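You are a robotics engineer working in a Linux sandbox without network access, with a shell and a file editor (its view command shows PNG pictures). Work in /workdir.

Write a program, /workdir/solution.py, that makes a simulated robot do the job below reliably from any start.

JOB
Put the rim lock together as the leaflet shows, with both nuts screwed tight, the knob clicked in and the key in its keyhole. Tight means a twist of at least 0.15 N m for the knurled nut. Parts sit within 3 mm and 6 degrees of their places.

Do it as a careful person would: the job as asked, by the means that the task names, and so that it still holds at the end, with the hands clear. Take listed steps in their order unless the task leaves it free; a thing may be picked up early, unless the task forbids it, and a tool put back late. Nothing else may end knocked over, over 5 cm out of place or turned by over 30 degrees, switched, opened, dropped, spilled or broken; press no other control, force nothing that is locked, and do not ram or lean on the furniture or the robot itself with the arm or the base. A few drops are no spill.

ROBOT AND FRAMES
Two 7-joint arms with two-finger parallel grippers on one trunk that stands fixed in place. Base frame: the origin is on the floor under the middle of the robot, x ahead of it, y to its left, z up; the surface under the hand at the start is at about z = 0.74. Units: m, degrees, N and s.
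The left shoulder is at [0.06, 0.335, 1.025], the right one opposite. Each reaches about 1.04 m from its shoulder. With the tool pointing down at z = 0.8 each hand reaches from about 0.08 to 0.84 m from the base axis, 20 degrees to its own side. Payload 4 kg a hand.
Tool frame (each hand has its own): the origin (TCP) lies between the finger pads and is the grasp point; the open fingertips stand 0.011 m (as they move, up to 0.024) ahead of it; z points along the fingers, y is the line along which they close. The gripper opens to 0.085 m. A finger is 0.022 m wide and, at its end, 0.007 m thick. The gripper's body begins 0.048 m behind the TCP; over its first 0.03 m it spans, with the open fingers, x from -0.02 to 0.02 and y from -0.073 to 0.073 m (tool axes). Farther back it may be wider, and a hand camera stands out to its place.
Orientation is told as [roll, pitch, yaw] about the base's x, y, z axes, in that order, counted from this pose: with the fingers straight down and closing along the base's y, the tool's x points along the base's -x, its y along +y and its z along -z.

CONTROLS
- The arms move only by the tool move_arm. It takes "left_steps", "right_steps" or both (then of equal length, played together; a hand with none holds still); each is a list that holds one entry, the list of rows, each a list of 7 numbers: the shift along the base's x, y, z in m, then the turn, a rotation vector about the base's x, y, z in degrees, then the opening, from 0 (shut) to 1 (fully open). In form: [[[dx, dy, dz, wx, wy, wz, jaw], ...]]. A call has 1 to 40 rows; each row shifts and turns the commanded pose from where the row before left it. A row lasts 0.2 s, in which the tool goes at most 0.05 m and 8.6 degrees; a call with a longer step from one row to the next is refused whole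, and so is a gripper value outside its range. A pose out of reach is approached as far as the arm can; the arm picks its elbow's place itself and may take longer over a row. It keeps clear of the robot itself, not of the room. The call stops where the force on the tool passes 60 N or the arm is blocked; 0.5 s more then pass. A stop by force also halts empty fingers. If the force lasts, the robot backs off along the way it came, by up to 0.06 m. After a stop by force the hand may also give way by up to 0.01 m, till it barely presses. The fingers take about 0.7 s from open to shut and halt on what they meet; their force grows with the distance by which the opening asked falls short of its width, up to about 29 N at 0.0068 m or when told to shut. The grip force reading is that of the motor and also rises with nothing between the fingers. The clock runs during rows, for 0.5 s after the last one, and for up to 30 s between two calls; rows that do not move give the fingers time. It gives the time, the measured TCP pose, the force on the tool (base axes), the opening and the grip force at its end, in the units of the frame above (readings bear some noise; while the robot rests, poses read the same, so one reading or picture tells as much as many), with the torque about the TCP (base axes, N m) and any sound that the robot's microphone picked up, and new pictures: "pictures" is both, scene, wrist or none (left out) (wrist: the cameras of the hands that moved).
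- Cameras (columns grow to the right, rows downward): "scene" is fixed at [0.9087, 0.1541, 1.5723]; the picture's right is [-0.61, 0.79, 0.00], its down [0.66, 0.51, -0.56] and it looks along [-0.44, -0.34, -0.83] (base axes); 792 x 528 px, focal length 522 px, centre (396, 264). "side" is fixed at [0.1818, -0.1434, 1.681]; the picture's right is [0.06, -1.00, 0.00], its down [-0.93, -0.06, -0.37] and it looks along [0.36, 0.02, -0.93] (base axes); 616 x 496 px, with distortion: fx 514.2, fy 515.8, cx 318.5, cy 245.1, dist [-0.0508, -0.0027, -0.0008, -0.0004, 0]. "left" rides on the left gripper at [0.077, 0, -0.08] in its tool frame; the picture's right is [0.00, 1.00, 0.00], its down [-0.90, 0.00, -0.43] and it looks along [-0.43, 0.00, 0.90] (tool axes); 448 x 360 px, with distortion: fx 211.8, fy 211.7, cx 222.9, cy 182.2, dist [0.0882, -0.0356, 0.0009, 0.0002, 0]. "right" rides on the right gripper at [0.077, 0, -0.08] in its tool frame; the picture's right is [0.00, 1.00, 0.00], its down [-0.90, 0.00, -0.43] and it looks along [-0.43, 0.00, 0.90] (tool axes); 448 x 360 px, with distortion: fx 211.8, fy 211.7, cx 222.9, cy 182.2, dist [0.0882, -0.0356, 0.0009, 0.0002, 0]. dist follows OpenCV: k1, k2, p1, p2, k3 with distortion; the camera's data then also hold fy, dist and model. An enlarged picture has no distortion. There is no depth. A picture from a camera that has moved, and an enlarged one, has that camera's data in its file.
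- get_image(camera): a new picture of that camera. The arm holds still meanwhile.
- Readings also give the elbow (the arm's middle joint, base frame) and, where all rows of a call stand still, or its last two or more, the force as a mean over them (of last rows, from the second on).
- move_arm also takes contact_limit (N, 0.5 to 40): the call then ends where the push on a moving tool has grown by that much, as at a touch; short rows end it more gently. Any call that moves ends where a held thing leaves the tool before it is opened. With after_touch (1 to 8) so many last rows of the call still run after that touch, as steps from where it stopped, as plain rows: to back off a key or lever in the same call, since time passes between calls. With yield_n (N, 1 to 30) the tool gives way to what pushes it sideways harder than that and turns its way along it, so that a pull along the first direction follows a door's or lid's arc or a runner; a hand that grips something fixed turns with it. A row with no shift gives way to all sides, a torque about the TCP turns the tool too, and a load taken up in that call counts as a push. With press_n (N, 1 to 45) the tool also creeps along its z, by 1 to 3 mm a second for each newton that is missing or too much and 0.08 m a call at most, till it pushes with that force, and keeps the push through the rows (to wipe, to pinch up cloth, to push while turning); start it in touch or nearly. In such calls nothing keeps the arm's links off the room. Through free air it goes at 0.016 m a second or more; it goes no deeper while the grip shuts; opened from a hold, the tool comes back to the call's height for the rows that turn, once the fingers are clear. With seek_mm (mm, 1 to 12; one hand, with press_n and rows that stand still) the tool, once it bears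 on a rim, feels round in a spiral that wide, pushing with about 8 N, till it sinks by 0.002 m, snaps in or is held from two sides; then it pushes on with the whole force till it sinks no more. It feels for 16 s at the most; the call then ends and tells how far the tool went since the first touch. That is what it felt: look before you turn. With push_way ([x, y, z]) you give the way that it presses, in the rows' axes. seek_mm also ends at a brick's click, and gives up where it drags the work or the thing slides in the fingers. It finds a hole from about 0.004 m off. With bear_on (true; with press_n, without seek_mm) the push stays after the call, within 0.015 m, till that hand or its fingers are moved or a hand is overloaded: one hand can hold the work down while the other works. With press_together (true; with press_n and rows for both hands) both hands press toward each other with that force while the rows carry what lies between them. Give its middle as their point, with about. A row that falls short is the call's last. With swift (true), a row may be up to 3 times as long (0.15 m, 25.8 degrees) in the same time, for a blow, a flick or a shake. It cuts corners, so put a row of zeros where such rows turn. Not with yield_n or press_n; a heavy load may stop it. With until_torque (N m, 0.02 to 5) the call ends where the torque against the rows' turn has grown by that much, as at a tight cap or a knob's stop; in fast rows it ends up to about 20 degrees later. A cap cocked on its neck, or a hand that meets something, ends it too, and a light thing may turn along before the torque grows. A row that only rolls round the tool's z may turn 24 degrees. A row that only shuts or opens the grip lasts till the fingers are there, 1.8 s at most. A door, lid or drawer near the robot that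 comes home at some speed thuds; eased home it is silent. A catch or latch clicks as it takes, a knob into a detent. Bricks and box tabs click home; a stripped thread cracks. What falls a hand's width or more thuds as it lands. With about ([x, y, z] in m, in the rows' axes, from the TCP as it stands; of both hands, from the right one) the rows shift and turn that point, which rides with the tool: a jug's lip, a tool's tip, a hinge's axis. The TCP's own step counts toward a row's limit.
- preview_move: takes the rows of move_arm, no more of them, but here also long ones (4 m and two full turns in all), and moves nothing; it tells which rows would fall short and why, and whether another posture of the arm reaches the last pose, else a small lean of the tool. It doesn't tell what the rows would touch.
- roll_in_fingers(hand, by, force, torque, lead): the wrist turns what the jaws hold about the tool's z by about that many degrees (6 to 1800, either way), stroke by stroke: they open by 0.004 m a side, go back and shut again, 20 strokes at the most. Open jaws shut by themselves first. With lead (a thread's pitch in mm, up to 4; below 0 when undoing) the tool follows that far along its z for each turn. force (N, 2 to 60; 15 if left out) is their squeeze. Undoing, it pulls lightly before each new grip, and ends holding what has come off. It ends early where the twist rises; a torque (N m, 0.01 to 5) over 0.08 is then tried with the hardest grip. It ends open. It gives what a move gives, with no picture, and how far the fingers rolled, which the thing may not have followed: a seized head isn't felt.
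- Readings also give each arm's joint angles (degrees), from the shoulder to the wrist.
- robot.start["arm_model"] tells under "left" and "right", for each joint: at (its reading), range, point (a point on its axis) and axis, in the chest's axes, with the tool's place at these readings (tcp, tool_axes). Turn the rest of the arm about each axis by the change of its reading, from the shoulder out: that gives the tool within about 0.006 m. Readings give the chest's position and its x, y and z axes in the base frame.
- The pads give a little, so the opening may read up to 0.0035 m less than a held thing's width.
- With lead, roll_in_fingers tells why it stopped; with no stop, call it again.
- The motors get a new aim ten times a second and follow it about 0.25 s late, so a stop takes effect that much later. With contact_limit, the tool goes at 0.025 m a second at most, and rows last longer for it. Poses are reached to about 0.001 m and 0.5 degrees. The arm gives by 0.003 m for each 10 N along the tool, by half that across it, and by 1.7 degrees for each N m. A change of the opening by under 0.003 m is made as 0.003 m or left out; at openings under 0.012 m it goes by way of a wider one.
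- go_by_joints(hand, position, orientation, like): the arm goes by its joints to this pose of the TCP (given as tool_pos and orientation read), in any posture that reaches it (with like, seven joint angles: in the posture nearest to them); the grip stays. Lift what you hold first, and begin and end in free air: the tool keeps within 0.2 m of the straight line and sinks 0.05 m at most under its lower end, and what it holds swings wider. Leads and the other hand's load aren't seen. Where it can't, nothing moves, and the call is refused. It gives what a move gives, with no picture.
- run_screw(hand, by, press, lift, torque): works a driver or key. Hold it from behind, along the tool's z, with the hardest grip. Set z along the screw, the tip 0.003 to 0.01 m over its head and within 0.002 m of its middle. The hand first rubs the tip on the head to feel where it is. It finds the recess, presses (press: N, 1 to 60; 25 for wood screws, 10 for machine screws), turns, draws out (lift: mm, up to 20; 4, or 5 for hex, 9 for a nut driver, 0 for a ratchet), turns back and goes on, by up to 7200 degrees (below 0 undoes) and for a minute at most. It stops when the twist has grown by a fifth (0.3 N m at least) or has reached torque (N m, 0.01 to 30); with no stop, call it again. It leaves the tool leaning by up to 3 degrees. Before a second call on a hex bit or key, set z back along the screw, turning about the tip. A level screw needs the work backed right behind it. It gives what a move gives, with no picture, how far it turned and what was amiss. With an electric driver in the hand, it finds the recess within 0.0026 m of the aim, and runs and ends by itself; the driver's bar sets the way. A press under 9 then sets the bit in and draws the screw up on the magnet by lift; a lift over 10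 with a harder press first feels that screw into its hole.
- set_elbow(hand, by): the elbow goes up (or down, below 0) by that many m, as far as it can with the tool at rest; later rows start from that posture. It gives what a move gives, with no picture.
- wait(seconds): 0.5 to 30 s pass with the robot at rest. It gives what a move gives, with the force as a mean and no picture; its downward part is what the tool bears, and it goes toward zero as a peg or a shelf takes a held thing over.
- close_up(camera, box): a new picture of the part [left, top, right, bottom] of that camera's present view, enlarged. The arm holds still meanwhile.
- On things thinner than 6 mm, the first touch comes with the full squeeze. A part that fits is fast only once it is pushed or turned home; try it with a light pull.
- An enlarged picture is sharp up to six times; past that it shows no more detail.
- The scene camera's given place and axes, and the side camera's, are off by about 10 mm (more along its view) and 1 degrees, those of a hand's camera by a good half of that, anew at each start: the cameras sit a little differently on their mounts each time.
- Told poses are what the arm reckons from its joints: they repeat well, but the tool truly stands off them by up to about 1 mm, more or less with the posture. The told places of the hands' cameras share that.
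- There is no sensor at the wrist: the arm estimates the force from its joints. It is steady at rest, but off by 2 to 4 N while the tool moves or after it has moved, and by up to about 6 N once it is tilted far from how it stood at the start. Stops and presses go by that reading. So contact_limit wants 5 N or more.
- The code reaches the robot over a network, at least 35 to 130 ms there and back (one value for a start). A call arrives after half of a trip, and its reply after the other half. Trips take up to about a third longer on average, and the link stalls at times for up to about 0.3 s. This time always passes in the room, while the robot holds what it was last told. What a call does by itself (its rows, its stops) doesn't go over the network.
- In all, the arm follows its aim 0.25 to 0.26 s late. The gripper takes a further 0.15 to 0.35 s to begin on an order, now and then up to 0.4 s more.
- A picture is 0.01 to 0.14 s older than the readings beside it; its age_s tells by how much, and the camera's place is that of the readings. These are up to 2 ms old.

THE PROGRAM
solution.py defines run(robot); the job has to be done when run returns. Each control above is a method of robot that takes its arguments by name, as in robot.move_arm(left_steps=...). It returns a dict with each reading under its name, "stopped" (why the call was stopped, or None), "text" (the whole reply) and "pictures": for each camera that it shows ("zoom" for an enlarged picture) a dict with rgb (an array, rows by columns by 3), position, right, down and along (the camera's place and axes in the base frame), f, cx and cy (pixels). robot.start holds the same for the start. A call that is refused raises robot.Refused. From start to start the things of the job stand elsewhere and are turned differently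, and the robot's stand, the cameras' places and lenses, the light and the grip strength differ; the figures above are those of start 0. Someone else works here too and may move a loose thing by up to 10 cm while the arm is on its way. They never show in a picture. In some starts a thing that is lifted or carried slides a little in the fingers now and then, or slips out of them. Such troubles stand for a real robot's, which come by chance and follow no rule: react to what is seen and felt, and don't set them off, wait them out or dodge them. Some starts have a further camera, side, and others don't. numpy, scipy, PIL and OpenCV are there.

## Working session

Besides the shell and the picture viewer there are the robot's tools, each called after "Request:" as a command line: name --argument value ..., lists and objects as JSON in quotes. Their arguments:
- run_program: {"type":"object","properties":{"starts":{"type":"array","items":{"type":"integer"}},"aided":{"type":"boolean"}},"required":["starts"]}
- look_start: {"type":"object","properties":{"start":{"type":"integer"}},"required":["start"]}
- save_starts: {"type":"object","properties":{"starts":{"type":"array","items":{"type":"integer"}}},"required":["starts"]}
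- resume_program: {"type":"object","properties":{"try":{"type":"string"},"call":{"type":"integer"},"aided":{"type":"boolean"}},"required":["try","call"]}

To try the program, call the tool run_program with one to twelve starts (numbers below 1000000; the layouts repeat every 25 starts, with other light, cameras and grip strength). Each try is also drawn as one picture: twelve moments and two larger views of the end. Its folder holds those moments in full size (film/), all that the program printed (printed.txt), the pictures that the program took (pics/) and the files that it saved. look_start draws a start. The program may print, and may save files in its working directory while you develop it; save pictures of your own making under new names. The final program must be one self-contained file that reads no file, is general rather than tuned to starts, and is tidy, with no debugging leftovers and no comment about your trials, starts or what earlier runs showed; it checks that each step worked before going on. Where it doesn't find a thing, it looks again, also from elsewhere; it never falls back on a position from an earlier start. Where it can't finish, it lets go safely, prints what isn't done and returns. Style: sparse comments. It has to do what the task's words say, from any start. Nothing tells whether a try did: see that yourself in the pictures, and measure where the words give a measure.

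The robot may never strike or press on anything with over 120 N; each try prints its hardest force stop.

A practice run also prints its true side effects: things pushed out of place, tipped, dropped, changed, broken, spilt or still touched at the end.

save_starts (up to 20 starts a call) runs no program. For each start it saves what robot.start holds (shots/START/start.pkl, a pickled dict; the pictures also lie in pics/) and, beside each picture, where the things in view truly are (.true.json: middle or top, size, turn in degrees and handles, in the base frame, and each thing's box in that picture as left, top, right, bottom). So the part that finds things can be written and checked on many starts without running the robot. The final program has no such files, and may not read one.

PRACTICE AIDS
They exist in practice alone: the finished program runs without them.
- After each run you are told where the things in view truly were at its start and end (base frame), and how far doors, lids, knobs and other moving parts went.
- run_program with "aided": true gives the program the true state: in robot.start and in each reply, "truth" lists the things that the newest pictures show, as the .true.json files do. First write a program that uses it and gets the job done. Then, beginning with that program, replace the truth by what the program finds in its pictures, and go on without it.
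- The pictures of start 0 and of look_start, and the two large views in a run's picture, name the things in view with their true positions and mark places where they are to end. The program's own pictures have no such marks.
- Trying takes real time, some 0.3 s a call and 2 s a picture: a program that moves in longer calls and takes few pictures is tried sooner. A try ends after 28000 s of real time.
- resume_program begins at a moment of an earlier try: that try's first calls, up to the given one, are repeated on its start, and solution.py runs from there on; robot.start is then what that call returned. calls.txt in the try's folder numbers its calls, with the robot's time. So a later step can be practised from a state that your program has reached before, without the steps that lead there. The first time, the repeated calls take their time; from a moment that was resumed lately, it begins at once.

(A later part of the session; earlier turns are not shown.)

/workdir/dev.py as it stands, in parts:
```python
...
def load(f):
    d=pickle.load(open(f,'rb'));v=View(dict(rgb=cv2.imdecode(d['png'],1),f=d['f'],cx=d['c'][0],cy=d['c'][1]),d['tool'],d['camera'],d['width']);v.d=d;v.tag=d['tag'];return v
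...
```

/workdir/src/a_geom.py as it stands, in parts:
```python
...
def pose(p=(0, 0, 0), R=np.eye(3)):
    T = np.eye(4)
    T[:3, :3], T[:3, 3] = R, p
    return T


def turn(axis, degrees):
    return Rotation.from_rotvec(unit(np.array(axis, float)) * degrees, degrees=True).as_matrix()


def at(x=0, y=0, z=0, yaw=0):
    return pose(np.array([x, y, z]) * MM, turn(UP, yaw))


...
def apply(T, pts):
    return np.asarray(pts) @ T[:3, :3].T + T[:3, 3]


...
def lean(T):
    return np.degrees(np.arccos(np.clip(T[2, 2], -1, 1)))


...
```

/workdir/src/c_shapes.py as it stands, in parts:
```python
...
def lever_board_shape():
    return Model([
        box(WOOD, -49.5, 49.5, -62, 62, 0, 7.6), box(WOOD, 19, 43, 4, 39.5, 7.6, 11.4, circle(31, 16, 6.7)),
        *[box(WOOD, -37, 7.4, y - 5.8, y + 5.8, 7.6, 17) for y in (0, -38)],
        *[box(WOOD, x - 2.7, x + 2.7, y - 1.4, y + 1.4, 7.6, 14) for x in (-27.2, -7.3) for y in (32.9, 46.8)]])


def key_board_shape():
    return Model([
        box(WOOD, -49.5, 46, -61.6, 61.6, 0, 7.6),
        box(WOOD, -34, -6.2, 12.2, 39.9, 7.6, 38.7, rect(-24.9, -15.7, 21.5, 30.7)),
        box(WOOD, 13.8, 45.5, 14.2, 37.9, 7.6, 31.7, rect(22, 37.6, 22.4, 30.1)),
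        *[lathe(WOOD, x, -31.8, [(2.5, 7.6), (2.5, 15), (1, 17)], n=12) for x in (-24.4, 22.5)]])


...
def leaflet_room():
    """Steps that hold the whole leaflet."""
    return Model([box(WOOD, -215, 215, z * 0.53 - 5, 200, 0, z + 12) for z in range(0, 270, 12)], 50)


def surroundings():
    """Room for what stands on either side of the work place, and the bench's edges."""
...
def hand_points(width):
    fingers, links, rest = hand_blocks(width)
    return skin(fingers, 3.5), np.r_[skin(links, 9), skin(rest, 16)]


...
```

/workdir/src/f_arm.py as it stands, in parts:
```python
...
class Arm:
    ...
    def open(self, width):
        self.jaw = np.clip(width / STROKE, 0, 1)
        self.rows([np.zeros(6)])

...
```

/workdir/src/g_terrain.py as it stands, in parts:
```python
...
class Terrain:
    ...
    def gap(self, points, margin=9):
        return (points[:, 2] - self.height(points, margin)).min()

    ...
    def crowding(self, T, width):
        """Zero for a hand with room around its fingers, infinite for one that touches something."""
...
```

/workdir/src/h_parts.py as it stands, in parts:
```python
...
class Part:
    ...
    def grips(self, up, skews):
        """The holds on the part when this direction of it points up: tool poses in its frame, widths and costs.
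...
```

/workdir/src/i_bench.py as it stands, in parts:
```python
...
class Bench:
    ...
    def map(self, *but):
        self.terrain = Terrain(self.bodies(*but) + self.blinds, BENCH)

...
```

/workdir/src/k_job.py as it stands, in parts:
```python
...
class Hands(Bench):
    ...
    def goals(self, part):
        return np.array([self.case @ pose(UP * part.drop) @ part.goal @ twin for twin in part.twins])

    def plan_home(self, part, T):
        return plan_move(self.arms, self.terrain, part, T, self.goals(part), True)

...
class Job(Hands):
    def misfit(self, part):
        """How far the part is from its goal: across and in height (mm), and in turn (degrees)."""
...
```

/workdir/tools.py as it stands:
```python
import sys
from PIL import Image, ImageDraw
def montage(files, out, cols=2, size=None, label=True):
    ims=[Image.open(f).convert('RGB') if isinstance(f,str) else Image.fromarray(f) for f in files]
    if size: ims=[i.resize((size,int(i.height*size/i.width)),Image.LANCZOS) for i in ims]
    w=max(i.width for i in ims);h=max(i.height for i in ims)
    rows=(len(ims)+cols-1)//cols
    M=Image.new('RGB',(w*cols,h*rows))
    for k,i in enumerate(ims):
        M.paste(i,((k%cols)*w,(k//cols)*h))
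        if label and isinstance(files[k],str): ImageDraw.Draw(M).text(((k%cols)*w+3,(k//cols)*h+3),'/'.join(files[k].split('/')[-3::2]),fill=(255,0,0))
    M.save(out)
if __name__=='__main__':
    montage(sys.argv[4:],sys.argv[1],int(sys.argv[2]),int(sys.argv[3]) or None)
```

```bash
cd /workdir; cat devhook.py show.py dev.py build
```

```text
import pickle as _pk, time as _time
np.set_printoptions(precision=2,suppress=True,linewidth=220)
_N=[0]
def LOG(*a):print('%4.0f'%_time.process_time(),*a,flush=True)
def DUMP(tag,view,bench=None,**extra):
    _N[0]+=1
    if bench is not None:extra.update(case=bench.case,poses=[p.T for p in bench.parts])
    _pk.dump(dict(tag=tag,png=cv2.imencode('.png',view.rgb)[1],f=view.f,c=view.c,tool=view.tool,camera=inv(view.tool)@view.T,width=view.width,**extra),open('v%03d.pkl'%_N[0],'wb'))
    if tag!='survey':print('       [v%03d %s]'%(_N[0],tag))
import os as _os
class _Count:
    def __init__(s,r,n=0):s._r=r;s.n=n;s.start=r.start;s.Refused=r.Refused
    def __getattr__(s,k):
        f=getattr(s._r,k)
        def g(**kw):
            s.n+=1;r=f(**kw)
            t=r.get('text','')
            for l in t.split('\n'):
                if 'sound' in l.lower() or 'heard' in l.lower():LOG('   SOUND',s.n,l[:200])
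            return r
        return g
def SAVE(job,tag):
    r=job.arms[0].robot
    LOG('== SAVE',tag,'call',r.n,'clock',job.arms[0].reply.get('clock'),job.arms[1].reply.get('clock'))
    st={k:v for k,v in r.start.items() if k!='pictures'};st['pictures']={k:dict(v,rgb=np.zeros(v['rgb'].shape,'u1')) for k,v in r.start['pictures'].items() if k in('left','right')}
    _pk.dump(dict(start=st,case=job.case,fix=[T for _,T in job.fixtures],blinds=[T for _,T in job.blinds],parts=[(p.T,p.placed) for p in job.parts],arms=[(a.camera,a.T,a.aim,a.jaw,a.width) for a in job.arms]),open('s%04d.pkl'%r.n,'wb'))
def RESTORE(robot,f):
    d=_pk.load(open(f,'rb'));robot.start=d['start'];job=Job(robot);job.case=d['case']
    job.fixtures=list(zip([job.case_shape,lever_board_shape(),key_board_shape()],d['fix']))
    job.blinds=[(leaflet_room(),T) for T in d['blinds'][:-1]]+[(surroundings(),job.case)]
    for p,(T,pl) in zip(job.parts,d['parts']):p.T,p.placed=T,pl
    job.key.holder=d['fix'][2]@at(25.7, 26, 7.6) @ pose(R=turn(Y, 4))
    for a,x in zip(job.arms,d['arms']):a.camera,a.T,a.aim,a.jaw,a.width=x
    job.map();return job
from dev import *
# show.py run n n n ... : overlays
K=kit();CS=case_shape()
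def overlay(f,W=640,H=500):
    v=load(f);d=v.d;B=[]
    C=d.get('local');C=d.get('case') if C is None else C
    if C is not None:B.append((CS,C))
    for p,T in zip(K,d.get('poses',[])):
        if T is not None:B.append((p.shape,T))
    if 'held' in d:B.append((K[d['held'][0]].shape,v.tool@d['held'][1]))
    k=min(W/v.size[0],H/v.size[1])
    im=draw(v,B,v.hiding,k) if '-n' not in sys.argv else cv2.resize(v.rgb,None,fx=k,fy=k,interpolation=cv2.INTER_CUBIC)
    o=np.zeros((H,W,3),'u1');o[:im.shape[0],:im.shape[1]]=im[:H,:W];cv2.putText(o,f[-8:-4]+' '+v.tag,(4,16),0,.55,(0,255,0),2);return o
if __name__=='__main__':
    a=[x for x in sys.argv[1:] if x!='-n']
    r=glob.glob(f'runs/{a[0]}')[0];n=len(a)-1;c=1 if n==1 else 2 if n<=4 else 3;W=1400//c if n>1 else 1100
    I=[overlay(f'{r}/v{int(i):03d}.pkl',W,int(W*.78)) for i in a[1:]]
    I+=[0*I[0]]*(-len(I)%c)
    save('a',np.vstack([np.hstack(I[i:i+c]) for i in range(0,len(I),c)]))
import numpy as np, cv2, pickle, sys, glob, json
np.set_printoptions(precision=3,suppress=True,linewidth=160)
exec(open('/workdir/src/a_geom.py').read())
from tools import montage
def camT(p):
    return pose(p['position'],Rotation.from_matrix(np.array([p['right'],p['down'],p['along']]).T).as_matrix())
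def ortho_grid(p,delta,frame,box,z,s=6,grid=5,gamma=1.0,axes=(0,1,2)):
    u0,u1,v0,v1=box
    U,V=np.meshgrid(np.arange(u0,u1,1/s),np.arange(v1,v0,-1/s))
    P=np.zeros(U.shape+(3,));P[...,axes[0]]=U;P[...,axes[1]]=V;P[...,axes[2]]=z
    c=apply(inv(camT(p)@delta)@frame,P*MM)
    x=(p['f']*c[...,0]/c[...,2]+p['cx']).astype('f4');y=(p['f']*c[...,1]/c[...,2]+p['cy']).astype('f4')
    im=cv2.remap(p['rgb'],x,y,cv2.INTER_CUBIC)
    im=(255*(im/255.)**gamma).astype('u1');ov=im.copy()
    for u in range(int(np.ceil(u0/grid))*grid,int(u1),grid):
        cv2.line(ov,(int((u-u0)*s),0),(int((u-u0)*s),im.shape[0]),(255,0,0) if u%(2*grid)==0 else (0,160,255))
    for v in range(int(np.ceil(v0/grid))*grid,int(v1),grid):
        cv2.line(ov,(0,int((v1-v)*s)),(im.shape[1],int((v1-v)*s)),(255,0,0) if v%(2*grid)==0 else (0,160,255))
    im=cv2.addWeighted(im,0.7,ov,0.3,0)
    for u in range(int(np.ceil(u0/grid/2))*grid*2,int(u1),grid*2):cv2.putText(im,str(u),(int((u-u0)*s)-8,12),0,0.4,(255,0,0))
    for v in range(int(np.ceil(v0/grid/2))*grid*2,int(v1),grid*2):cv2.putText(im,str(v),(0,int((v1-v)*s)+4),0,0.4,(255,0,0))
    return im
import re
for f in sorted(glob.glob('/workdir/src/[b-y]_*.py')):exec(compile(open(f).read(),f,'exec'))
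def draw(view,bodies,others=(),k=1,col=(255,0,0)):
    im=cv2.resize(view.rgb,None,fx=k,fy=k,interpolation=cv2.INTER_CUBIC).copy()
    for m,T in bodies:
        i=m.outline(apply(inv(T),view.eye));p=apply(T,m.points[i])
        p=p[view.inside(view.project(p)[0])]
        if not len(p):continue
        p=p[in_sight([*bodies,*others],view.eye,p)]
        for u,v in np.rint((view.project(p)[0]+0.5)*k-0.5).astype(int):im[v,u]=col
    return im
class Param:
    def __init__(s,src):
        s.src=src;s.x=np.array([float(v) for v in re.findall(r'~(-?[\d.]+)',src)]);s.x0=s.x.copy()
    def text(s,x=None,fmt='%r'):
        it=iter(s.x if x is None else x)
        return re.sub(r'~(-?[\d.]+)',lambda m:fmt%float(next(it)),s.src)
    def model(s,x=None):
        g=dict(globals());exec(s.text(x,'(%r)'),g);return Model(g['S'])
def bundle(items,mount,iters=6,shape=True,jit=0.3,reach=2,free_mount=True,verbose=True,widths=None):
    """items: dict(P,T,views,prior,others,held). Joint shape, pose, mount and per-view jitter."""
    views=list({id(v):v for it in items for v in it['views']}.values());vi={id(v):i for i,v in enumerate(views)}
    for v in views:
        if not hasattr(v,'jit'):v.jit=np.zeros(3)
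    for it in items:it.setdefault('tot',np.zeros(6))
    for k in range(iters):
        for v in views:v.T=pose(v.jit)@v.told@mount
        prior=[np.r_[[6e-3]*3,[0.012]*3]*(1 if free_mount else 1e-5),np.full(3*len(views),jit*MM)];bias=[untwist(mount)*free_mount,np.concatenate([v.jit for v in views])]
        n=6+3*len(views)
        for it in items:
            it['o']=n;n+=6+len(it['P'].x)
            prior+=[np.array(it['prior'])*np.repeat([MM,np.pi/180],3),np.full(len(it['P'].x),1.5 if shape else 1e-5)];bias+=[it['tot'],(it['P'].x-it['P'].x0)*shape]
        TR=[];JS=[];own=[]
        for it in items:
            P=it['P'];m=it['m']=P.model();dE=[]
            if shape:
              for j in range(len(P.x)):
                x=P.x.copy();x[j]+=0.01;dE.append((P.model(x).edges[:,:2]-m.edges[:,:2])/0.01)
            for v in it['views']:
                F=v.tool if it.get('held') else np.eye(4);T=F@it['T']
                t=v.trace(m,T,it.get('others',()),reach*MM,900)
                if not t:continue
                J=np.zeros((len(t.index),n));J[:,:6]=-t.jacobian(v.T[:3,:3],v.eye);i=6+3*vi[id(v)];J[:,i:i+3]=-t.push*(not it.get('held'))
                o=it['o'];J[:,o:o+6]=t.jacobian(F[:3,:3],apply(T,m.centre))
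                e,f=m.edge[t.index],m.frac[t.index][:,None]
                for j,d in enumerate(dE):J[:,o+6+j]=((d[e,0]*(1-f)+d[e,1]*f)*(t.push@T[:3,:3])).sum(1)
                TR.append(t);JS.append(J);own.append(it)
        w=widths[k] if widths else max(1.2,5*0.65**k)
        x=solve(TR,JS,np.zeros(n),np.concatenate(prior),np.concatenate(bias),(w,w,w))
        mount=mount@twist(x[:6])
        for i,v in enumerate(views):v.jit=v.jit+x[6+3*i:9+3*i]
        sd=0*x
        for it in items:
            o=it['o'];c=pose(apply(it['T'],it['m'].centre));it['T']=c@twist(x[o:o+6])@inv(c)@it['T'];it['tot']+=x[o:o+6]
            it['P'].x=it['P'].x+x[o+6:o+6+len(it['P'].x)];it['sd']=sd[o+6:o+6+len(it['P'].x)]
            it['score']=np.mean([t.match(J@x,1.3*t.tolerance)[1].mean() for t,J,w_ in zip(TR,JS,own) if w_ is it])
    for v in views:v.T=pose(v.jit)@v.told@mount
    for it in items:it['m']=it['P'].model()
    if verbose:
        print('mount',untwist(mount)*np.repeat([1e3,57.3],3),'jit',np.std([v.jit for v in views],0)*1e3)
        for it in items:
            print('#',it.get('name'),'score %.2f'%it['score'],it['T'][:3,3]*1e3,'yaw %.2f lean %.2f'%(heading(it['T']),lean(it['T'])),'weak',np.flatnonzero(it['sd']>0.3))
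            if shape:print(it['P'].text(fmt='~%.1f'))
    return mount

def load(f):
    d=pickle.load(open(f,'rb'));v=View(dict(rgb=cv2.imdecode(d['png'],1),f=d['f'],cx=d['c'][0],cy=d['c'][1]),d['tool'],d['camera'],d['width']);v.d=d;v.tag=d['tag'];return v
def loadrun(r,kind=None):
    F=sorted(glob.glob(f'/workdir/runs/{r}*/v*.pkl'))
    return [load(f) for f in F if kind is None or pickle.load(open(f,'rb'))['tag'][0]==kind]
def mosaic(V,C,box,z=0,s=1.6,grid=50):
    u0,u1,v0,v1=box
    U,W=np.meshgrid(np.arange(u0,u1,1/s),np.arange(v1,v0,-1/s))
    P=apply(C,np.dstack([U,W,0*U+z])*MM);best=np.full(U.shape,9.);im=np.zeros(U.shape+(3,),'u1')
    for v in V:
        uv,_=v.project(P);d=np.where(v.inside(uv),np.linalg.norm((P-v.eye)[...,:2],axis=-1),9)
        im[d<best]=sample(v.rgb,uv[...,0],uv[...,1])[d<best];best=np.minimum(best,d)
    if grid:
      for u in range(int(np.ceil(u0/grid))*grid,u1,grid):cv2.line(im,(int((u-u0)*s),0),(int((u-u0)*s),9999),(255,0,0));cv2.putText(im,str(u),(int((u-u0)*s),12),0,.45,(255,0,0))
      for v in range(int(np.ceil(v0/grid))*grid,v1,grid):cv2.line(im,(0,int((v1-v)*s)),(9999,int((v1-v)*s)),(255,0,0));cv2.putText(im,str(v),(0,int((v1-v)*s)),0,.45,(255,0,0))
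    return im
def survey(s):
    r='010_start8' if s==8 else f'011_start{s}'
    V=[load(f) for f in sorted(glob.glob(f'/workdir/runs/{r}/v*.pkl')) if pickle.load(open(f,'rb'))['tag'][0]=='survey']
    return V,V[0].d['case']
def save(name,im):cv2.imwrite(f'/workdir/tmp/{name}.png',np.ascontiguousarray(im[...,::-1]))
def LOG(*a):print(*a,flush=True)
def DUMP(*a,**k):pass
class FakeRobot:
    def __init__(s,k):s.start=pickle.load(open(f'/workdir/shots/{k}/start.pkl','rb'))
def layout(s):
    C,F,L,P=pickle.load(open(f'/workdir/data/lay{s}.pkl','rb'))
    b=Job(FakeRobot(s));b.case=C;b.fixtures=list(zip([b.case_shape,lever_board_shape(),key_board_shape()],F));b.blinds=[(leaflet_room(),L),(surroundings(),C)]
    for p,T in zip(b.parts,P):p.T=T
    b.key.holder=b.key.T
    for a in b.arms:a.T=a.aim=a.home
    return b
#!/bin/bash
# ./build [extra dev files]: joins src into solution.py
cd /workdir; cat src/[a-y]_*.py "$@" > solution.py; python3 -m py_compile solution.py && wc -l solution.py
```

```bash
cd /workdir; ls runs/018_start5 | head -5; grep -n "follower" runs/018_start5/printed.txt | head -30; echo; awk '/SAVE follower/{f=1} f{print; n++} n>70{exit}' runs/018_start5/printed.txt | cut -c1-260
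```

```text
calls.txt
film
film.png
pics
printed.txt
36:  54  found follower 0.56 [-57.72  84.33   3.92] up [-0.31 -0.95  0.03]
173:  69 == SAVE follower call 336 clock 403.3 134.0
177:  72  inspect follower 0.78 [0.47 0.4  0.33 0.55 0.54] [-61.7   84.05   8.3 ] moved [-0.27  3.98  4.38] up [-0.95 -0.31  0.  ] fall 0.9 0.9
178:       [v035 inspect follower]
179:       [v036 inspect follower]
180:  72  misfit follower [-37.64  77.4  -13.65] 111.0
181:  74 ASIDE follower left 1.1 open 17.8 26.8 tilts 18 18 skew 0 to [ -40.  -150.     7.4] [-0.95 -0.32  0.  ]
183:       [v037 hover follower]
187:       [v038 held follower]
189:  74 == SAVE follower call 364 clock 453.4 134.0
193:  76  inspect follower 0.79 [0.79 0.79 0.8  0.79 0.79] [ -39.   -150.14    7.58] moved [-0.22 -0.56 -0.88] up [-0.95 -0.3  -0.  ] fall 0.4 0.1
194:       [v039 inspect follower]
195:       [v040 inspect follower]
196:  76  misfit follower [ -14.95 -156.79  -14.37] 138.7
197:  76 ASIDE follower left 9.5 open 17.8 49.7 tilts 45 45 skew 20 to [ -40.   -150.     10.09] [0. 0. 1.]
199:       [v041 hover follower]
202:Trying again: the follower slipped out of the fingers.
203:  76 == SAVE follower call 381 clock 478.4 134.0
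207:  78  inspect follower 0.84 [0.19 0.16 0.18 0.22 0.15] [ -27.13 -155.16    7.72] moved [ -6.23 -10.7    0.31] up [-0.95 -0.32 -0.  ] fall 1.0 0.3
208:       [v042 inspect follower]
209:       [v043 inspect follower]
210:  78  misfit follower [  -3.08 -161.81  -14.23] 105.2
211:  82 ASIDE follower right 1.4 open 17.8 26.8 tilts 18 18 skew 0 to [ -20.   -150.      7.39] [-0.95 -0.32  0.  ]
213:       [v044 hover follower]
217:       [v045 held follower]
219:  82 == SAVE follower call 408 clock 496.1 527.0
223:  84  inspect follower 0.75 [0.75 0.75 0.76 0.76 0.75] [ -18.71 -150.15    7.68] moved [-0.45 -0.33 -0.49] up [-0.95 -0.3  -0.01] fall 0.7 0.1
224:       [v046 inspect follower]
225:       [v047 inspect follower]
226:  84  misfit follower [   5.35 -156.8   -14.27] 90.7

  69 == SAVE follower call 336 clock 403.3 134.0
  71        0 0 [0.29 0.25] 0.3
  71        0 1 [0.43 0.44] 0.59
  71        0 2 [0.79 0.45] 0.79
  72  inspect follower 0.78 [0.47 0.4  0.33 0.55 0.54] [-61.7   84.05   8.3 ] moved [-0.27  3.98  4.38] up [-0.95 -0.31  0.  ] fall 0.9 0.9
       [v035 inspect follower]
       [v036 inspect follower]
  72  misfit follower [-37.64  77.4  -13.65] 111.0
  74 ASIDE follower left 1.1 open 17.8 26.8 tilts 18 18 skew 0 to [ -40.  -150.     7.4] [-0.95 -0.32  0.  ]
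  74  hover 0.82 [ 0.08 -0.93  0.13] 0.2
       [v037 hover follower]
  74  closed 17.7 17.8 [ 0.54  0.42 -0.75 -0.13  0.11  0.08]
  74    slid 0.84 0.84 0.21
  74  held 0.84 [0.41 0.38 0.02] [-0.05 -0.11  0.68]
       [v038 held follower]
  74    stopped: stopped in row 9 (left hand): the force on the tool changed by as much as was asked; the commanded p F [1.2 0.6 0.5]
  74 == SAVE follower call 364 clock 453.4 134.0
  75        0 0 [0.27 0.15] 0.3
  75        0 1 [0.58 0.54] 0.64
  76        0 2 [0.78 0.51] 0.78
  76  inspect follower 0.79 [0.79 0.79 0.8  0.79 0.79] [ -39.   -150.14    7.58] moved [-0.22 -0.56 -0.88] up [-0.95 -0.3  -0.  ] fall 0.4 0.1
       [v039 inspect follower]
       [v040 inspect follower]
  76  misfit follower [ -14.95 -156.79  -14.37] 138.7
  76 ASIDE follower left 9.5 open 17.8 49.7 tilts 45 45 skew 20 to [ -40.   -150.     10.09] [0. 0. 1.]
  76  hover 0.83 [0.49 1.84 0.39] 0.6
       [v041 hover follower]
  76  closed 17.7 17.8 [-1.13 -0.34  0.28  0.04  0.13  0.03]
  76    stopped: stopped in row 3 (left hand): the held thing left the tool; the commanded pose is now the measured o F [-0.6  1.  -2. ]
Trying again: the follower slipped out of the fingers.
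  76 == SAVE follower call 381 clock 478.4 134.0
  77        0 0 [0.23 0.17] 0.29
  78        0 1 [0.41 0.58] 0.67
  78        0 2 [0.85 0.12] 0.85
  78  inspect follower 0.84 [0.19 0.16 0.18 0.22 0.15] [ -27.13 -155.16    7.72] moved [ -6.23 -10.7    0.31] up [-0.95 -0.32 -0.  ] fall 1.0 0.3
       [v042 inspect follower]
       [v043 inspect follower]
  78  misfit follower [  -3.08 -161.81  -14.23] 105.2
  82 ASIDE follower right 1.4 open 17.8 26.8 tilts 18 18 skew 0 to [ -20.   -150.      7.39] [-0.95 -0.32  0.  ]
  82  hover 0.73 [-0.87  1.06  0.26] 0.2
       [v044 hover follower]
  82  closed 18.0 17.8 [ 0.29  0.14 -0.06 -0.29 -0.    0.09]
  82    slid 0.72 0.74 0.79
  82  held 0.72 [ 0.09  0.61 -0.04] [-0.19 -0.01 -0.08]
       [v045 held follower]
  82    stopped: stopped in row 9 (right hand): the force on the tool changed by as much as was asked; the commanded  F [ 1.3 -0.8  1.5]
  82 == SAVE follower call 408 clock 496.1 527.0
  84        0 0 [0.22 0.19] 0.22
  84        0 1 [0.34 0.57] 0.63
  84        0 2 [0.77 0.35] 0.77
  84  inspect follower 0.75 [0.75 0.75 0.76 0.76 0.75] [ -18.71 -150.15    7.68] moved [-0.45 -0.33 -0.49] up [-0.95 -0.3  -0.01] fall 0.7 0.1
       [v046 inspect follower]
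       [v047 inspect follower]
  84  misfit follower [   5.35 -156.8   -14.27] 90.7
  85 ASIDE follower right 7.4 open 17.8 26.8 tilts 46 45 skew 0 to [ -20.   -150.     10.09] [0. 0. 1.]
  85  hover 0.84 [0.3  0.76 0.13] 0.6
       [v048 hover follower]
  85  closed 18.0 17.8 [ 0.62  0.16  0.28 -0.06  0.09  0.04]
  85    SOUND 426 heard: thud, thud
  85    swing stopped: stopped (right hand): the held thing left the tool; the commanded pose is now the measured one
Trying again: the follower slipped out of the fingers.
  85 == SAVE follower call 426 clock 496.1 556.7
  86        0 0 [0.03 0.03] 0.03
  86        0 1 [0.02 0.02] 0.03
  86        0 2 [0.02 0.03] 0.04
  86        0 3 [0.02 0.03] 0.03
  86        22 0 [0.04 0.04] 0.08
  87        22 1 [0.04 0.03] 0.04
  87        22 2 [0.04 0.02] 0.04
  87        22 3 [0.03 0.05] 0.05
  87  inspect follower 0.09 [0.03 0.03 0.03 0.03 0.03] [ -42.34 -229.62   49.3 ] moved [-22.45   9.31  40.38] up [-0.07  0.04  1.  ] fall 38.6 38.6
```

```bash
cd /workdir; grep -n "found follower" runs/018_start11/printed.txt | head; awk '/SAVE follower/{f=1} f{print; n++} n>75{exit}' runs/018_start11/printed.txt | grep -v '^       \[v\|^ *[0-9]*        ' | cut -c1-220
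```

```text
34:  48  found follower 0.64 [  64.99 -240.17    9.73] up [-0.01  0.01  1.  ]
  84 == SAVE follower call 231 clock 79.2 326.1
  85  inspect follower 0.75 [0.75 0.75 0.75 0.76 0.75] [  64.69 -239.88   10.51] moved [0.29 0.3  0.77] up [-0.01  0.01  1.  ] fall 0.3 0.1
  85  misfit follower [  88.75 -246.53  -11.44] 131.1
  85 PLAN follower right 0.4 open 17.8 26.8 tilts 9 9 skew 0 to [-24.06   6.65  21.95] [0. 0. 1.]
  85  hover 0.8 [-0.47  0.23  0.45] 0.1
  85  closed 17.6 17.8 [-0.07  0.37 -0.6   0.24 -0.18 -0.07]
  85    swing stopped: stopped (right hand): the held thing left the tool; the commanded pose is now the measured one
Trying again: the follower slipped out of the fingers.
  85 == SAVE follower call 248 clock 79.2 357.5
  87  inspect follower 0.62 [0.11 0.11 0.13 0.11 0.1 ] [-39.47 -39.9   26.75] moved [-10.23  31.   -11.41] up [ 0.49 -0.    0.87] fall 2.2 0.4
  87  misfit follower [-15.41 -46.55   4.8 ] 176.1
  87 ASIDE follower right 7.4 open 17.8 26.8 tilts 25 36 skew 0 to [ 140.01 -150.     10.29] [0. 0. 1.]
  87  hover 0.42 [-0.01  0.5   0.2 ] 1.5
  87  closed 18.0 17.8 [-0.67  0.39  0.6  -0.09  0.05  0.07]
  88    slid 0.46 0.5 0.86
  88    slid 0.46 0.49 1.52
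  88  held 0.46 [ 0.01 -0.29  0.09] [ 0.01 -2.26 -0.34]
  88 == SAVE follower call 273 clock 79.2 389.7
  91  inspect follower 0.67 [0.4  0.35 0.4  0.37 0.38] [ 138.48 -143.93   10.65] moved [6.42 1.37 1.85] up [-0.  0. -1.] fall 1.2 0.3
  91  misfit follower [ 162.54 -150.58  -11.3 ] 180.0
  94 ASIDE follower right 0.2 open 17.8 26.8 tilts 9 9 skew 0 to [ 140.01 -150.     10.29] [-0.  0. -1.]
  94  hover 0.71 [-0.68  0.27  0.27] 0.6
  94  closed 18.0 17.8 [ 0.17  0.14  0.14 -0.01  0.15  0.03]
  94    slid 0.73 0.73 0.52
  94  held 0.73 [ 0.32 -0.32 -0.02] [-0.04  0.2  -0.19]
  94    stopped: stopped in row 9 (right hand): the force on the tool changed by as much as was asked; the commanded  F [0.2 1.7 2.6]
  94 == SAVE follower call 299 clock 79.2 425.6
  97  inspect follower 0.68 [0.68 0.68 0.43 0.68 0.68] [ 140.49 -149.91   10.57] moved [ 0.08 -0.53 -0.03] up [-0. -0. -1.] fall 1.0 0.3
  97  misfit follower [ 164.55 -156.56  -11.38] 179.9
 100 ASIDE follower right 0.5 open 17.8 26.8 tilts 9 9 skew 0 to [ 140.01 -150.     10.29] [-0.  0. -1.]
 100  hover 0.68 [0.41 0.28 0.29] 0.7
 100  closed 18.0 17.8 [-0.36  0.3  -0.33 -0.02  0.09  0.02]
 101    slid 0.6 0.61 0.58
 101    slid 0.6 0.61 0.82
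 101  held 0.6 [ 0.04 -0.27 -0.03] [ 0.29  0.05 -0.26]
 101 == SAVE follower call 326 clock 79.2 466.6
```

```bash
cd /workdir; awk '/SAVE blued/{f=1} f{print; n++} n>75{exit}' runs/018_start9/printed.txt | grep -v '^       \[v\|^ *[0-9]*        ' | cut -c1-220; grep -c "slipped\|left the tool" runs/018_start*/printed.txt
```

```text
  64 == SAVE blued lever call 328 clock 153.7 449.1
  65  inspect blued lever 0.76 [0.76 0.46 0.75 0.75 0.54] [-190.56    0.13   19.13] moved [ 0.65 -0.15  0.13] up [-0.01 -0.    1.  ] fall -0.0 -0.0
  65  misfit blued lever [-204.06   24.13   -7.17] 0.3
  68 ASIDE blued lever left 0.9 open 19.8 28.8 tilts 0 0 skew 0 to [ -20.   -170.      2.03] [0. 0. 1.]
  68  hover 0.84 [0.15 0.27 0.15] 0.1
  68  closed 18.8 19.8 [ 0.1  -0.21  0.72  0.15 -0.16 -0.09]
  68    slid 0.84 0.85 1.14
  68  held 0.84 [-0.1   0.46 -0.08] [-0.01 -0.31 -0.24]
  68 == SAVE blued lever call 354 clock 495.3 466.3
  68  inspect blued lever 0.77 [0.77 0.77 0.76 0.77 0.77] [ -19.85 -170.1     2.29] moved [-0.26 -0.06 -0.06] up [-0.   -0.03  1.  ] fall -0.2 -0.0
  68  misfit blued lever [ -33.35 -146.1   -24.01] 30.4
  72 ASIDE blued lever left 0.6 open 19.8 28.8 tilts 1 0 skew 0 to [ -20.   -170.      2.03] [0. 0. 1.]
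  72  hover 0.84 [-0.11 -0.13  0.07] 0.3
  72  closed 19.1 19.8 [-0.49  0.25  0.27 -0.16 -0.    0.1 ]
  72    slid 0.85 0.86 0.51
  72  held 0.85 [ 0.02 -0.54 -0.04] [-0.09 -0.25  0.2 ]
  72 == SAVE blued lever call 383 clock 537.2 466.3
  72  inspect blued lever 0.81 [0.8  0.8  0.8  0.51 0.8 ] [ -19.3  -170.02    2.31] moved [-0.3  -0.05 -0.25] up [0.   0.01 1.  ] fall 0.6 0.2
  72  misfit blued lever [ -32.8  -146.02  -23.99] 30.0
  76 ASIDE blued lever left 1.8 open 19.8 28.8 tilts 0 0 skew 0 to [ -20.   -170.      2.03] [0. 0. 1.]
  76  hover 0.83 [ 0.2   0.28 -0.02] 0.1
  76  closed 19.1 19.8 [-0.12  0.02  0.71  0.18 -0.11  0.25]
  76    slid 0.83 0.84 0.82
  76  held 0.83 [-0.55  0.6  -0.07] [ 0.05  0.03 -0.18]
  76 == SAVE blued lever call 412 clock 579.9 466.3
  76  inspect blued lever 0.78 [0.78 0.78 0.78 0.78 0.78] [ -20.25 -170.01    2.18] moved [-0.1   0.42 -0.28] up [-0.    0.01  1.  ] fall 0.1 0.0
  76  misfit blued lever [ -33.75 -146.01  -24.12] 29.9
  79 ASIDE blued lever left 1.8 open 19.8 28.8 tilts 0 0 skew 0 to [ -20.   -170.      2.03] [0. 0. 1.]
  79  hover 0.83 [-0.08 -0.13  0.11] 0.4
  79  closed 18.8 19.8 [ 0.18 -0.52  0.61  0.05  0.   -0.02]
  80    slid 0.86 0.85 0.26
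  80  held 0.86 [-0.04 -0.52 -0.01] [ 0.01 -0.05 -0.21]
  80 == SAVE blued lever call 441 clock 621.8 466.3
  80  inspect blued lever 0.81 [0.81 0.8  0.8  0.8  0.8 ] [ -19.65 -169.83    2.31] moved [-0.02 -0.49 -0.03] up [0.   0.01 1.  ] fall 0.5 0.2
  80  misfit blued lever [ -33.15 -145.83  -23.99] 30.1
  83 ASIDE blued lever left 3.0 open 19.8 28.8 tilts 0 0 skew 0 to [ -20.   -170.      2.03] [0. 0. 1.]
  83  hover 0.82 [-0.    0.12  0.07] 0.3
  83  closed 18.8 19.8 [-0.14  0.54  0.56  0.15  0.    0.04]
  83    slid 0.86 0.87 1.08
  83  held 0.86 [-0.25  0.5  -0.08] [-0.05 -0.04  0.01]
  83 == SAVE blued lever call 470 clock 664.2 466.3
  84  inspect blued lever 0.75 [0.76 0.75 0.74 0.75 0.75] [ -20.31 -170.12    2.4 ] moved [-0.08 -0.06  0.04] up [-0.01 -0.03  1.  ] fall -0.1 -0.0
  84  misfit blued lever [ -33.81 -146.12  -23.9 ] 30.4
  87 ASIDE blued lever left 3.0 open 19.8 28.8 tilts 2 0 skew 0 to [ -20.   -170.      2.03] [0. 0. 1.]
  87  hover 0.84 [-0.15  0.04  0.07] 0.4
  87  closed 19.1 19.8 [-1.09 -0.27  0.35  0.08 -0.14  0.25]
  87    slid 0.86 0.86 0.21
  87  held 0.86 [ 0.28 -0.54  0.01] [-0.12 -0.04  0.4 ]
  87 == SAVE blued lever call 499 clock 706.4 466.3
  88  inspect blued lever 0.8 [0.8  0.81 0.8  0.46 0.81] [ -19.63 -169.9     2.22] moved [-0.32 -0.16 -0.34] up [0. 0. 1.] fall 0.4 0.1
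runs/018_start1/printed.txt:2
runs/018_start10/printed.txt:2
runs/018_start11/printed.txt:4
runs/018_start3/printed.txt:4
runs/018_start4/printed.txt:0
runs/018_start5/printed.txt:4
runs/018_start6/printed.txt:0
runs/018_start9/printed.txt:0
```

```bash
cd /workdir; export OMP_NUM_THREADS=1 OPENBLAS_NUM_THREADS=1; cat > tmp/st.py <<'EOF'
from dev import *
def state(f):
    d=pickle.load(open(f,'rb'))
    class R:start=d['start']
    job=Job(R);job.case=d['case']
    job.fixtures=list(zip([job.case_shape,lever_board_shape(),key_board_shape()],d['fix']))
    job.blinds=[(leaflet_room(),T) for T in d['blinds'][:-1]]+[(surroundings(),job.case)]
    for p,(T,pl) in zip(job.parts,d['parts']):p.T,p.placed=T,pl
    job.key.holder=d['fix'][2]@at(25.7, 26, 7.6) @ pose(R=turn(Y, 4))
    for a,x in zip(job.arms,d['arms']):a.camera,a.T,a.aim,a.jaw,a.width=x
    job.map();return job
EOF
cat > tmp/t3.py <<'EOF'
from tmp.st import *
j=state('runs/018_start9/s0328.pkl')
p=j.parts[5]
for q in j.parts[:5]: j.misfit(q)
j.map(p)
print(j.plan_home(p,p.T))
G,A,W,C=p.grips(p.T[2,:3],(0,))
tg=j.goals(p)[0]
for g,w,c in zip(G,W,C):
    T=tg@g
    if lean(T)>170:
        f,b=hand_points(round(w+.5))
        print(round(180-lean(T)),c,g[:3,3]*1e3,[round(j.terrain.gap(apply(T,f),m)*1e3,1) for m in (0,2,5)],round(j.terrain.gap(apply(T,b),5)*1e3,1),j.terrain.crowding(p.T@g,w+9))
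EOF
./py tmp/t3.py
```

```text
 misfit latch spring [-0.862  0.063  0.649] 0.6
 misfit latch bolt [-0.41   0.151  0.072] 0.2
 misfit follower [0.221 0.38  0.623] 1.1
 misfit dead bolt [-0.163  0.463  0.303] 0.7
 misfit brass lever [-0.511 -0.184  1.784] 1.1
None
9 0.0 [21.798  0.    24.554] [np.float64(-1.7), np.float64(-4.2), np.float64(-4.2)] 20.3 0.2
9 0.6 [25.687  0.    26.154] [np.float64(-0.1), np.float64(-2.6), np.float64(-2.6)] 21.9 0.0
0 0.0 [22.    0.   23.13] [np.float64(-1.7), np.float64(-4.7), np.float64(-4.7)] 20.2 0.2
0 0.6 [22.    0.   24.73] [np.float64(-0.1), np.float64(-3.1), np.float64(-3.1)] 21.8 0.0
9 0.0 [22.202  0.    24.554] [np.float64(-1.7), np.float64(-4.2), np.float64(-4.2)] 21.5 0.2
9 0.6 [18.313  0.    26.154] [np.float64(-0.1), np.float64(-2.6), np.float64(-2.6)] 21.9 0.0
9 0.0 [22.202  0.    24.554] [np.float64(-1.7), np.float64(-4.2), np.float64(-4.2)] 21.5 0.2
9 0.6 [18.313  0.    26.154] [np.float64(-0.1), np.float64(-2.6), np.float64(-2.6)] 21.9 0.0
0 0.0 [22.    0.   23.13] [np.float64(-1.7), np.float64(-4.7), np.float64(-4.7)] 20.2 0.2
0 0.6 [22.    0.   24.73] [np.float64(-0.1), np.float64(-3.1), np.float64(-3.1)] 21.8 0.0
9 0.0 [21.798  0.    24.554] [np.float64(-1.7), np.float64(-4.2), np.float64(-4.2)] 20.3 0.2
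9 0.6 [25.687  0.    26.154] [np.float64(-0.1), np.float64(-2.6), np.float64(-2.6)] 21.9 0.0
9 0.5 [13.798  0.    24.554] [np.float64(-1.7), np.float64(-4.2), np.float64(-4.2)] 21.5 0.2
9 1.1 [17.687  0.    26.154] [np.float64(-0.1), np.float64(-2.6), np.float64(-2.6)] 23.1 0.0
0 0.5 [14.    0.   23.13] [np.float64(-1.7), np.float64(-4.7), np.float64(-4.7)] 20.2 0.2
0 1.1 [14.    0.   24.73] [np.float64(-0.1), np.float64(-3.1), np.float64(-3.1)] 21.8 0.0
9 0.5 [14.202  0.    24.554] [np.float64(-1.7), np.float64(-4.2), np.float64(-4.2)] 19.1 0.2
9 1.1 [10.313  0.    26.154] [np.float64(-0.1), np.float64(-2.6), np.float64(-2.6)] 20.7 0.0
9 0.5 [14.202  0.    24.554] [np.float64(-1.7), np.float64(-4.2), np.float64(-4.2)] 19.1 0.2
9 1.1 [10.313  0.    26.154] [np.float64(-0.1), np.float64(-2.6), np.float64(-2.6)] 20.7 0.0
0 0.5 [14.    0.   23.13] [np.float64(-1.7), np.float64(-4.7), np.float64(-4.7)] 20.2 0.2
0 1.1 [14.    0.   24.73] [np.float64(-0.1), np.float64(-3.1), np.float64(-3.1)] 21.8 0.0
9 0.5 [13.798  0.    24.554] [np.float64(-1.7), np.float64(-4.2), np.float64(-4.2)] 21.5 0.2
9 1.1 [17.687  0.    26.154] [np.float64(-0.1), np.float64(-2.6), np.float64(-2.6)] 23.1 0.0
```

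```bash
cd /workdir; for s in 4 3 1; do echo "=== $s"; awk '/SAVE door key/{f=1} f{print; n++} n>75{exit}' runs/018_start$s/printed.txt | grep -v '^ *[0-9]*        [0-9]' | cut -c1-200 | awk '/^       \[v/{printf " %s", $1; next} {printf "\n%s", $0}'; done
```

```text
=== 4

 107 == SAVE door key call 662 clock 375.5 1208.0
 110  inspect door key 0.6 [0.58 0.57 0.21 0.32 0.34] [193.38  26.05  44.25] moved [ 0.08 -0.06  1.1 ] up [ 0.08 -0.    1.  ] fall -23.3 -23.3 [v088 [v089
 110  misfit door key [177.38  27.05  -3.43] 179.6
 110 PLAN door key right 0.6 open 4.3 13.3 tilts 4 9 skew 0 to [16.   -1.   47.67] [-0.  0.  1.]
 111  hover 0.66 [-0.07 -0.01  0.11] 0.5 [v090
 111  closed 4.3 4.3 [-0.1   0.75 -0.08  0.   -0.23  0.26]
 111    slid 0.6 0.61 2.04
 111    slid 0.6 0.75 7.72
 111  held 0.75 [-2.06  0.13  5.62] [ 0.38  4.34 -0.77]
 111  case 0.81 [ 0.41 -0.11  0.22 -0.02  0.02  0.04] [v091
 111    slid 0.61 0.65 3.83
 111  held 0.65 [-1.93  0.15  1.59] [ 0.7  -1.93 -2.64]
 111  case 0.84 [-0.37  0.24  0.23  0.01  0.01 -0.  ] [v092
 111    trim [ 0.73 -0.06 -0.  ]
 111    stopped: stopped in row 9 (right hand): the force on the tool changed by as much as was asked; the commanded  F [ 0.3 -1.  -0.5]
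 111  down True short 18.83 miss [ 0.27 -0.53] F [ 0.3 -1.  -0.5]
 111    press None [ 1.3 -0.3  7.6] [-3.57 -2.09 -5.4 ] ['clock: 1269.3', 'the right tool went since the first touch: [-0.0039, -0.0022, -0.0051]']
 111    stopped: stopped in row 3 (right hand): the force on the tool changed by as much as was asked; the commanded  F [ 2.  -0.3 -0.7]
 111  down True short 13.43 miss [-0.93 -2.48] F [ 2.  -0.3 -0.7]
 111    slid 0.65 0.65 1.13
 111  held 0.65 [-0.27  0.19 -0.02] [-0.18  0.07 -0.05]
 111  case 0.86 [ 0.12 -0.06 -0.03  0.01  0.01  0.03] [v093
 111    trim [ 2.5   0.66 -0.  ]
 111    stopped: stopped in row 9 (right hand): the force on the tool changed by as much as was asked; the commanded  F [ 1.7 -0.6 -0.9]
 111  down True short 18.15 miss [-1.88 -0.44] F [ 1.7 -0.6 -0.9]
 111    press None [ 3.5 -2.1  6.8] [-1.47 -3.18 -5.  ] ['clock: 1296.2', 'the right tool went since the first touch: [-0.0005, -0.0021, -0.0007]']
 111    stopped: stopped in row 3 (right hand): the force on the tool changed by as much as was asked; the commanded  F [ 3.8 -1.2 -0.5]
 111  down True short 13.25 miss [-0.91 -3.54] F [ 3.8 -1.2 -0.5]
 111    slid 0.54 0.54 1.21
 111    slid 0.54 0.38 4.43
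 111  held 0.54 [-0.61  0.06 -0.03] [-0.19 -0.39  0.11]
 111  case 0.84 [ 0.01 -0.24 -0.19 -0.    0.02  0.01] [v094
 111    trim [ 4.5  -0.37  0.  ]
 111    stopped: stopped in row 8 (right hand): the force on the tool changed by as much as was asked; the commanded  F [ 0.1 -1.3  0. ]
 111  down True short 17.69 miss [-3.46 -0.66] F [ 0.1 -1.3  0. ]
 112    press stopped in row 10 (right hand): it sank and bears again, or is held from two sides; the commanded pose is now the measured one [ 1.6 -2.1 -0.9] [  0.36 -10.93 -23.3 ] ['clock: 1316.7', '
 112  down False short -2.31 miss [ -0.02 -11.49] F [ 1.9 -1.1 -1.7]
 112  case 0.84 [ 0.    0.12  0.55 -0.01 -0.02  0.09] [v095
 112  misfit door key [-1.8  -4.03  0.06] 1.9
 112  seated 0.33
 112  case 0.63 [-0.05 -0.08  0.08  0.08  0.06 -0.02]
 112  case 0.64 [ 0.31  0.07 -0.43 -0.02  0.01  0.  ] [v096 [v097
 113  misfit door key [-2.32 -2.2   1.75] 5.2
 113  seated 0.32
 113 == SAVE door key call 727 clock 375.5 1329.9
 118  inspect door key 0.59 [0.41 0.24 0.59 0.59 0.26] [15.91 -2.5  50.05] moved [ 0.71 -2.23  0.63] up [0.28 0.06 0.96] fall -22.6 -22.6 [v098 [v099
 118  misfit door key [-0.09 -1.5   2.38] 17.1
Trying again: there is no way to grip the door key.
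 119 == SAVE door key call 733 clock 375.5 1338.5=== 3

 189 == SAVE door key call 863 clock 964.8 1529.2
 190  inspect door key 0.68 [0.68 0.24 0.26 0.42 0.33] [193.83  25.64  43.93] moved [0.26 0.13 0.68] up [-0.08  0.    1.  ] fall -23.7 -23.7 [v119 [v120
 190  misfit door key [177.83  26.64  -3.75] 4.7
 190 PLAN door key right 0.6 open 4.3 13.3 tilts 14 9 skew 0 to [16.   -1.   47.67] [ 0. -0.  1.]
 190  hover 0.76 [0.06 0.54 0.04] 0.6 [v121
 190  closed 4.5 4.3 [ 0.7   0.34  0.38 -0.15  0.06  0.08]
 190    slid 0.67 0.71 2.85
 190  held 0.71 [-2.21  0.1   1.95] [ 0.37  0.42 -3.05]
 190  case 0.78 [ 0.37  0.6   0.72 -0.14  0.01 -0.19] [v122
 190    slid 0.7 0.71 2.89
 190  held 0.71 [-2.07  0.    2.24] [-0.25  0.44  1.1 ]
 190  case 0.82 [-0.22 -0.06  0.2  -0.08 -0.    0.04] [v123
 190    trim [0.23 0.13 0.  ]
 190    stopped: stopped in row 8 (right hand): the force on the tool changed by as much as was asked; the commanded  F [ 1.2  0.2 -0.2]
 190  down True short 20.55 miss [ 0.07 -0.23] F [ 1.2  0.2 -0.2]
 190    press stopped in row 10 (right hand): it sank and bears again, or is held from two sides; the commanded pose is now the measured one [1.9 0.9 0.2] [ -2.43  -2.92 -26.2 ] ['clock: 1579.5', 'the
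 190  down False short -1.85 miss [ 0.13 -3.21] F [ 0.5 -0.2 -1.3]
 190  case 0.79 [ 0.47  0.26  0.49 -0.17 -0.02 -0.23] [v124
 191  misfit door key [-2.03 -0.01  0.03] 0.4
 191  seated 0.41
 191  case 0.7 [ 0.37  0.69  0.46 -0.27 -0.02 -0.07]
 191  case 0.64 [ 0.69  0.52 -0.03  0.06 -0.01 -0.03] [v125 [v126
 191  misfit door key [-2.29 -0.22 -2.21] 2.2
 191  seated 0.16
 191 == SAVE door key call 905 clock 964.8 1593.8
 196  inspect door key 0.51 [0.15 0.13 0.17 0.11 0.13] [21.38 -1.27 19.12] moved [ -0.05  -7.68 -26.34] up [-0.08 -0.88 -0.48] fall -90.2 -90.2 [v127 [v128
 196  misfit door key [  5.38  -0.27 -28.55] 139.9
Trying again: there is no way to grip the door key.
 197 == SAVE door key call 911 clock 964.8 1603.2
 202  inspect door key 0.48 [0.27 0.29 0.22 0.29 0.22] [27.01 -2.18 17.14] moved [-0.9  -5.63 -1.98] up [-0.1   0.99 -0.13] fall -77.4 -77.4 [v129 [v130
 202  misfit door key [ 11.01  -1.18 -30.53] 122.6
Trying again: there is no way to grip the door key.
 203 == SAVE door key call 919 clock 964.8 1616.1
 208  inspect door key 0.51 [0.42 0.41 0.   0.32 0.4 ] [17.68 -4.05 19.13] moved [-1.88  9.33  1.99] up [-0.05  0.95  0.3 ] fall -66.1 -66.1 [v131 [v132
 208  misfit door key [  1.68  -3.05 -28.54] 101.2
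Trying again: there is no way to grip the door key.
 208 == SAVE door key call 927 clock 964.8 1630.3
 213  inspect door key 0.35 [0.26 0.   0.23 0.17 0.26] [42.43 -5.45 35.59] moved [ -1.38 -24.75  16.47] up [-0.02 -0.01  1.  ] fall -38.3 -38.3=== 1

  87 == SAVE door key call 762 clock 1071.2 1358.8
  87  inspect door key 0.61 [0.61 0.19 0.33 0.37 0.28] [193.73  25.82  44.31] moved [-0.03 -0.13  1.13] up [-0.08  0.    1.  ] fall -23.2 -23.2 [v101 [v102
  87  misfit door key [177.73  26.82  -3.36] 4.5
  88 PLAN door key right 1.1 open 4.3 13.3 tilts 13 9 skew 0 to [16.   -1.   47.67] [ 0. -0.  1.]
  88  hover 0.59 [0.34 0.24 0.01] 0.3 [v103
  88  closed 4.3 4.3 [ 0.12  0.32  0.98  0.19  0.04 -0.06]
  88    slid 0.53 0.61 2.4
  88  held 0.61 [-1.59  0.25  0.61] [ 0.75  1.06 -0.08]
  88  case 0.66 [-0.06 -0.25  0.37  0.47  0.01  0.02] [v104
  88    slid 0.59 0.6 1.41
  88    slid 0.59 0.61 3.89
  88  held 0.61 [-2.57 -0.07  3.11] [ 0.11 -0.85 -0.84]
  88  case 0.61 [ 0.04 -0.01  0.01  0.34  0.04 -0.01] [v105
  88    trim [-0.01  0.33  0.  ]
  88    stopped: stopped in row 7 (right hand): the force on the tool changed by as much as was asked; the commanded  F [-1.4 -0.3  3.3]
  88  down True short 22.01 miss [0.81 0.17] F [-1.4 -0.3  3.3]
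  88    press stopped in row 10 (right hand): it sank and bears again, or is held from two sides; the commanded pose is now the measured one [-3.9  0.   0.2] [ -2.78  -0.65 -26.2 ] ['clock: 1409.0', '
  88  down False short -1.99 miss [ 0.79 -2.33] F [-1.4  1.   0.7]
  88  case 0.63 [-0.58 -0.6   0.17  0.41  0.01  0.09] [v106
  88  misfit door key [-0.25 -1.36 -1.39] 4.5
  88  seated 0.56
The lock is assembled.
```

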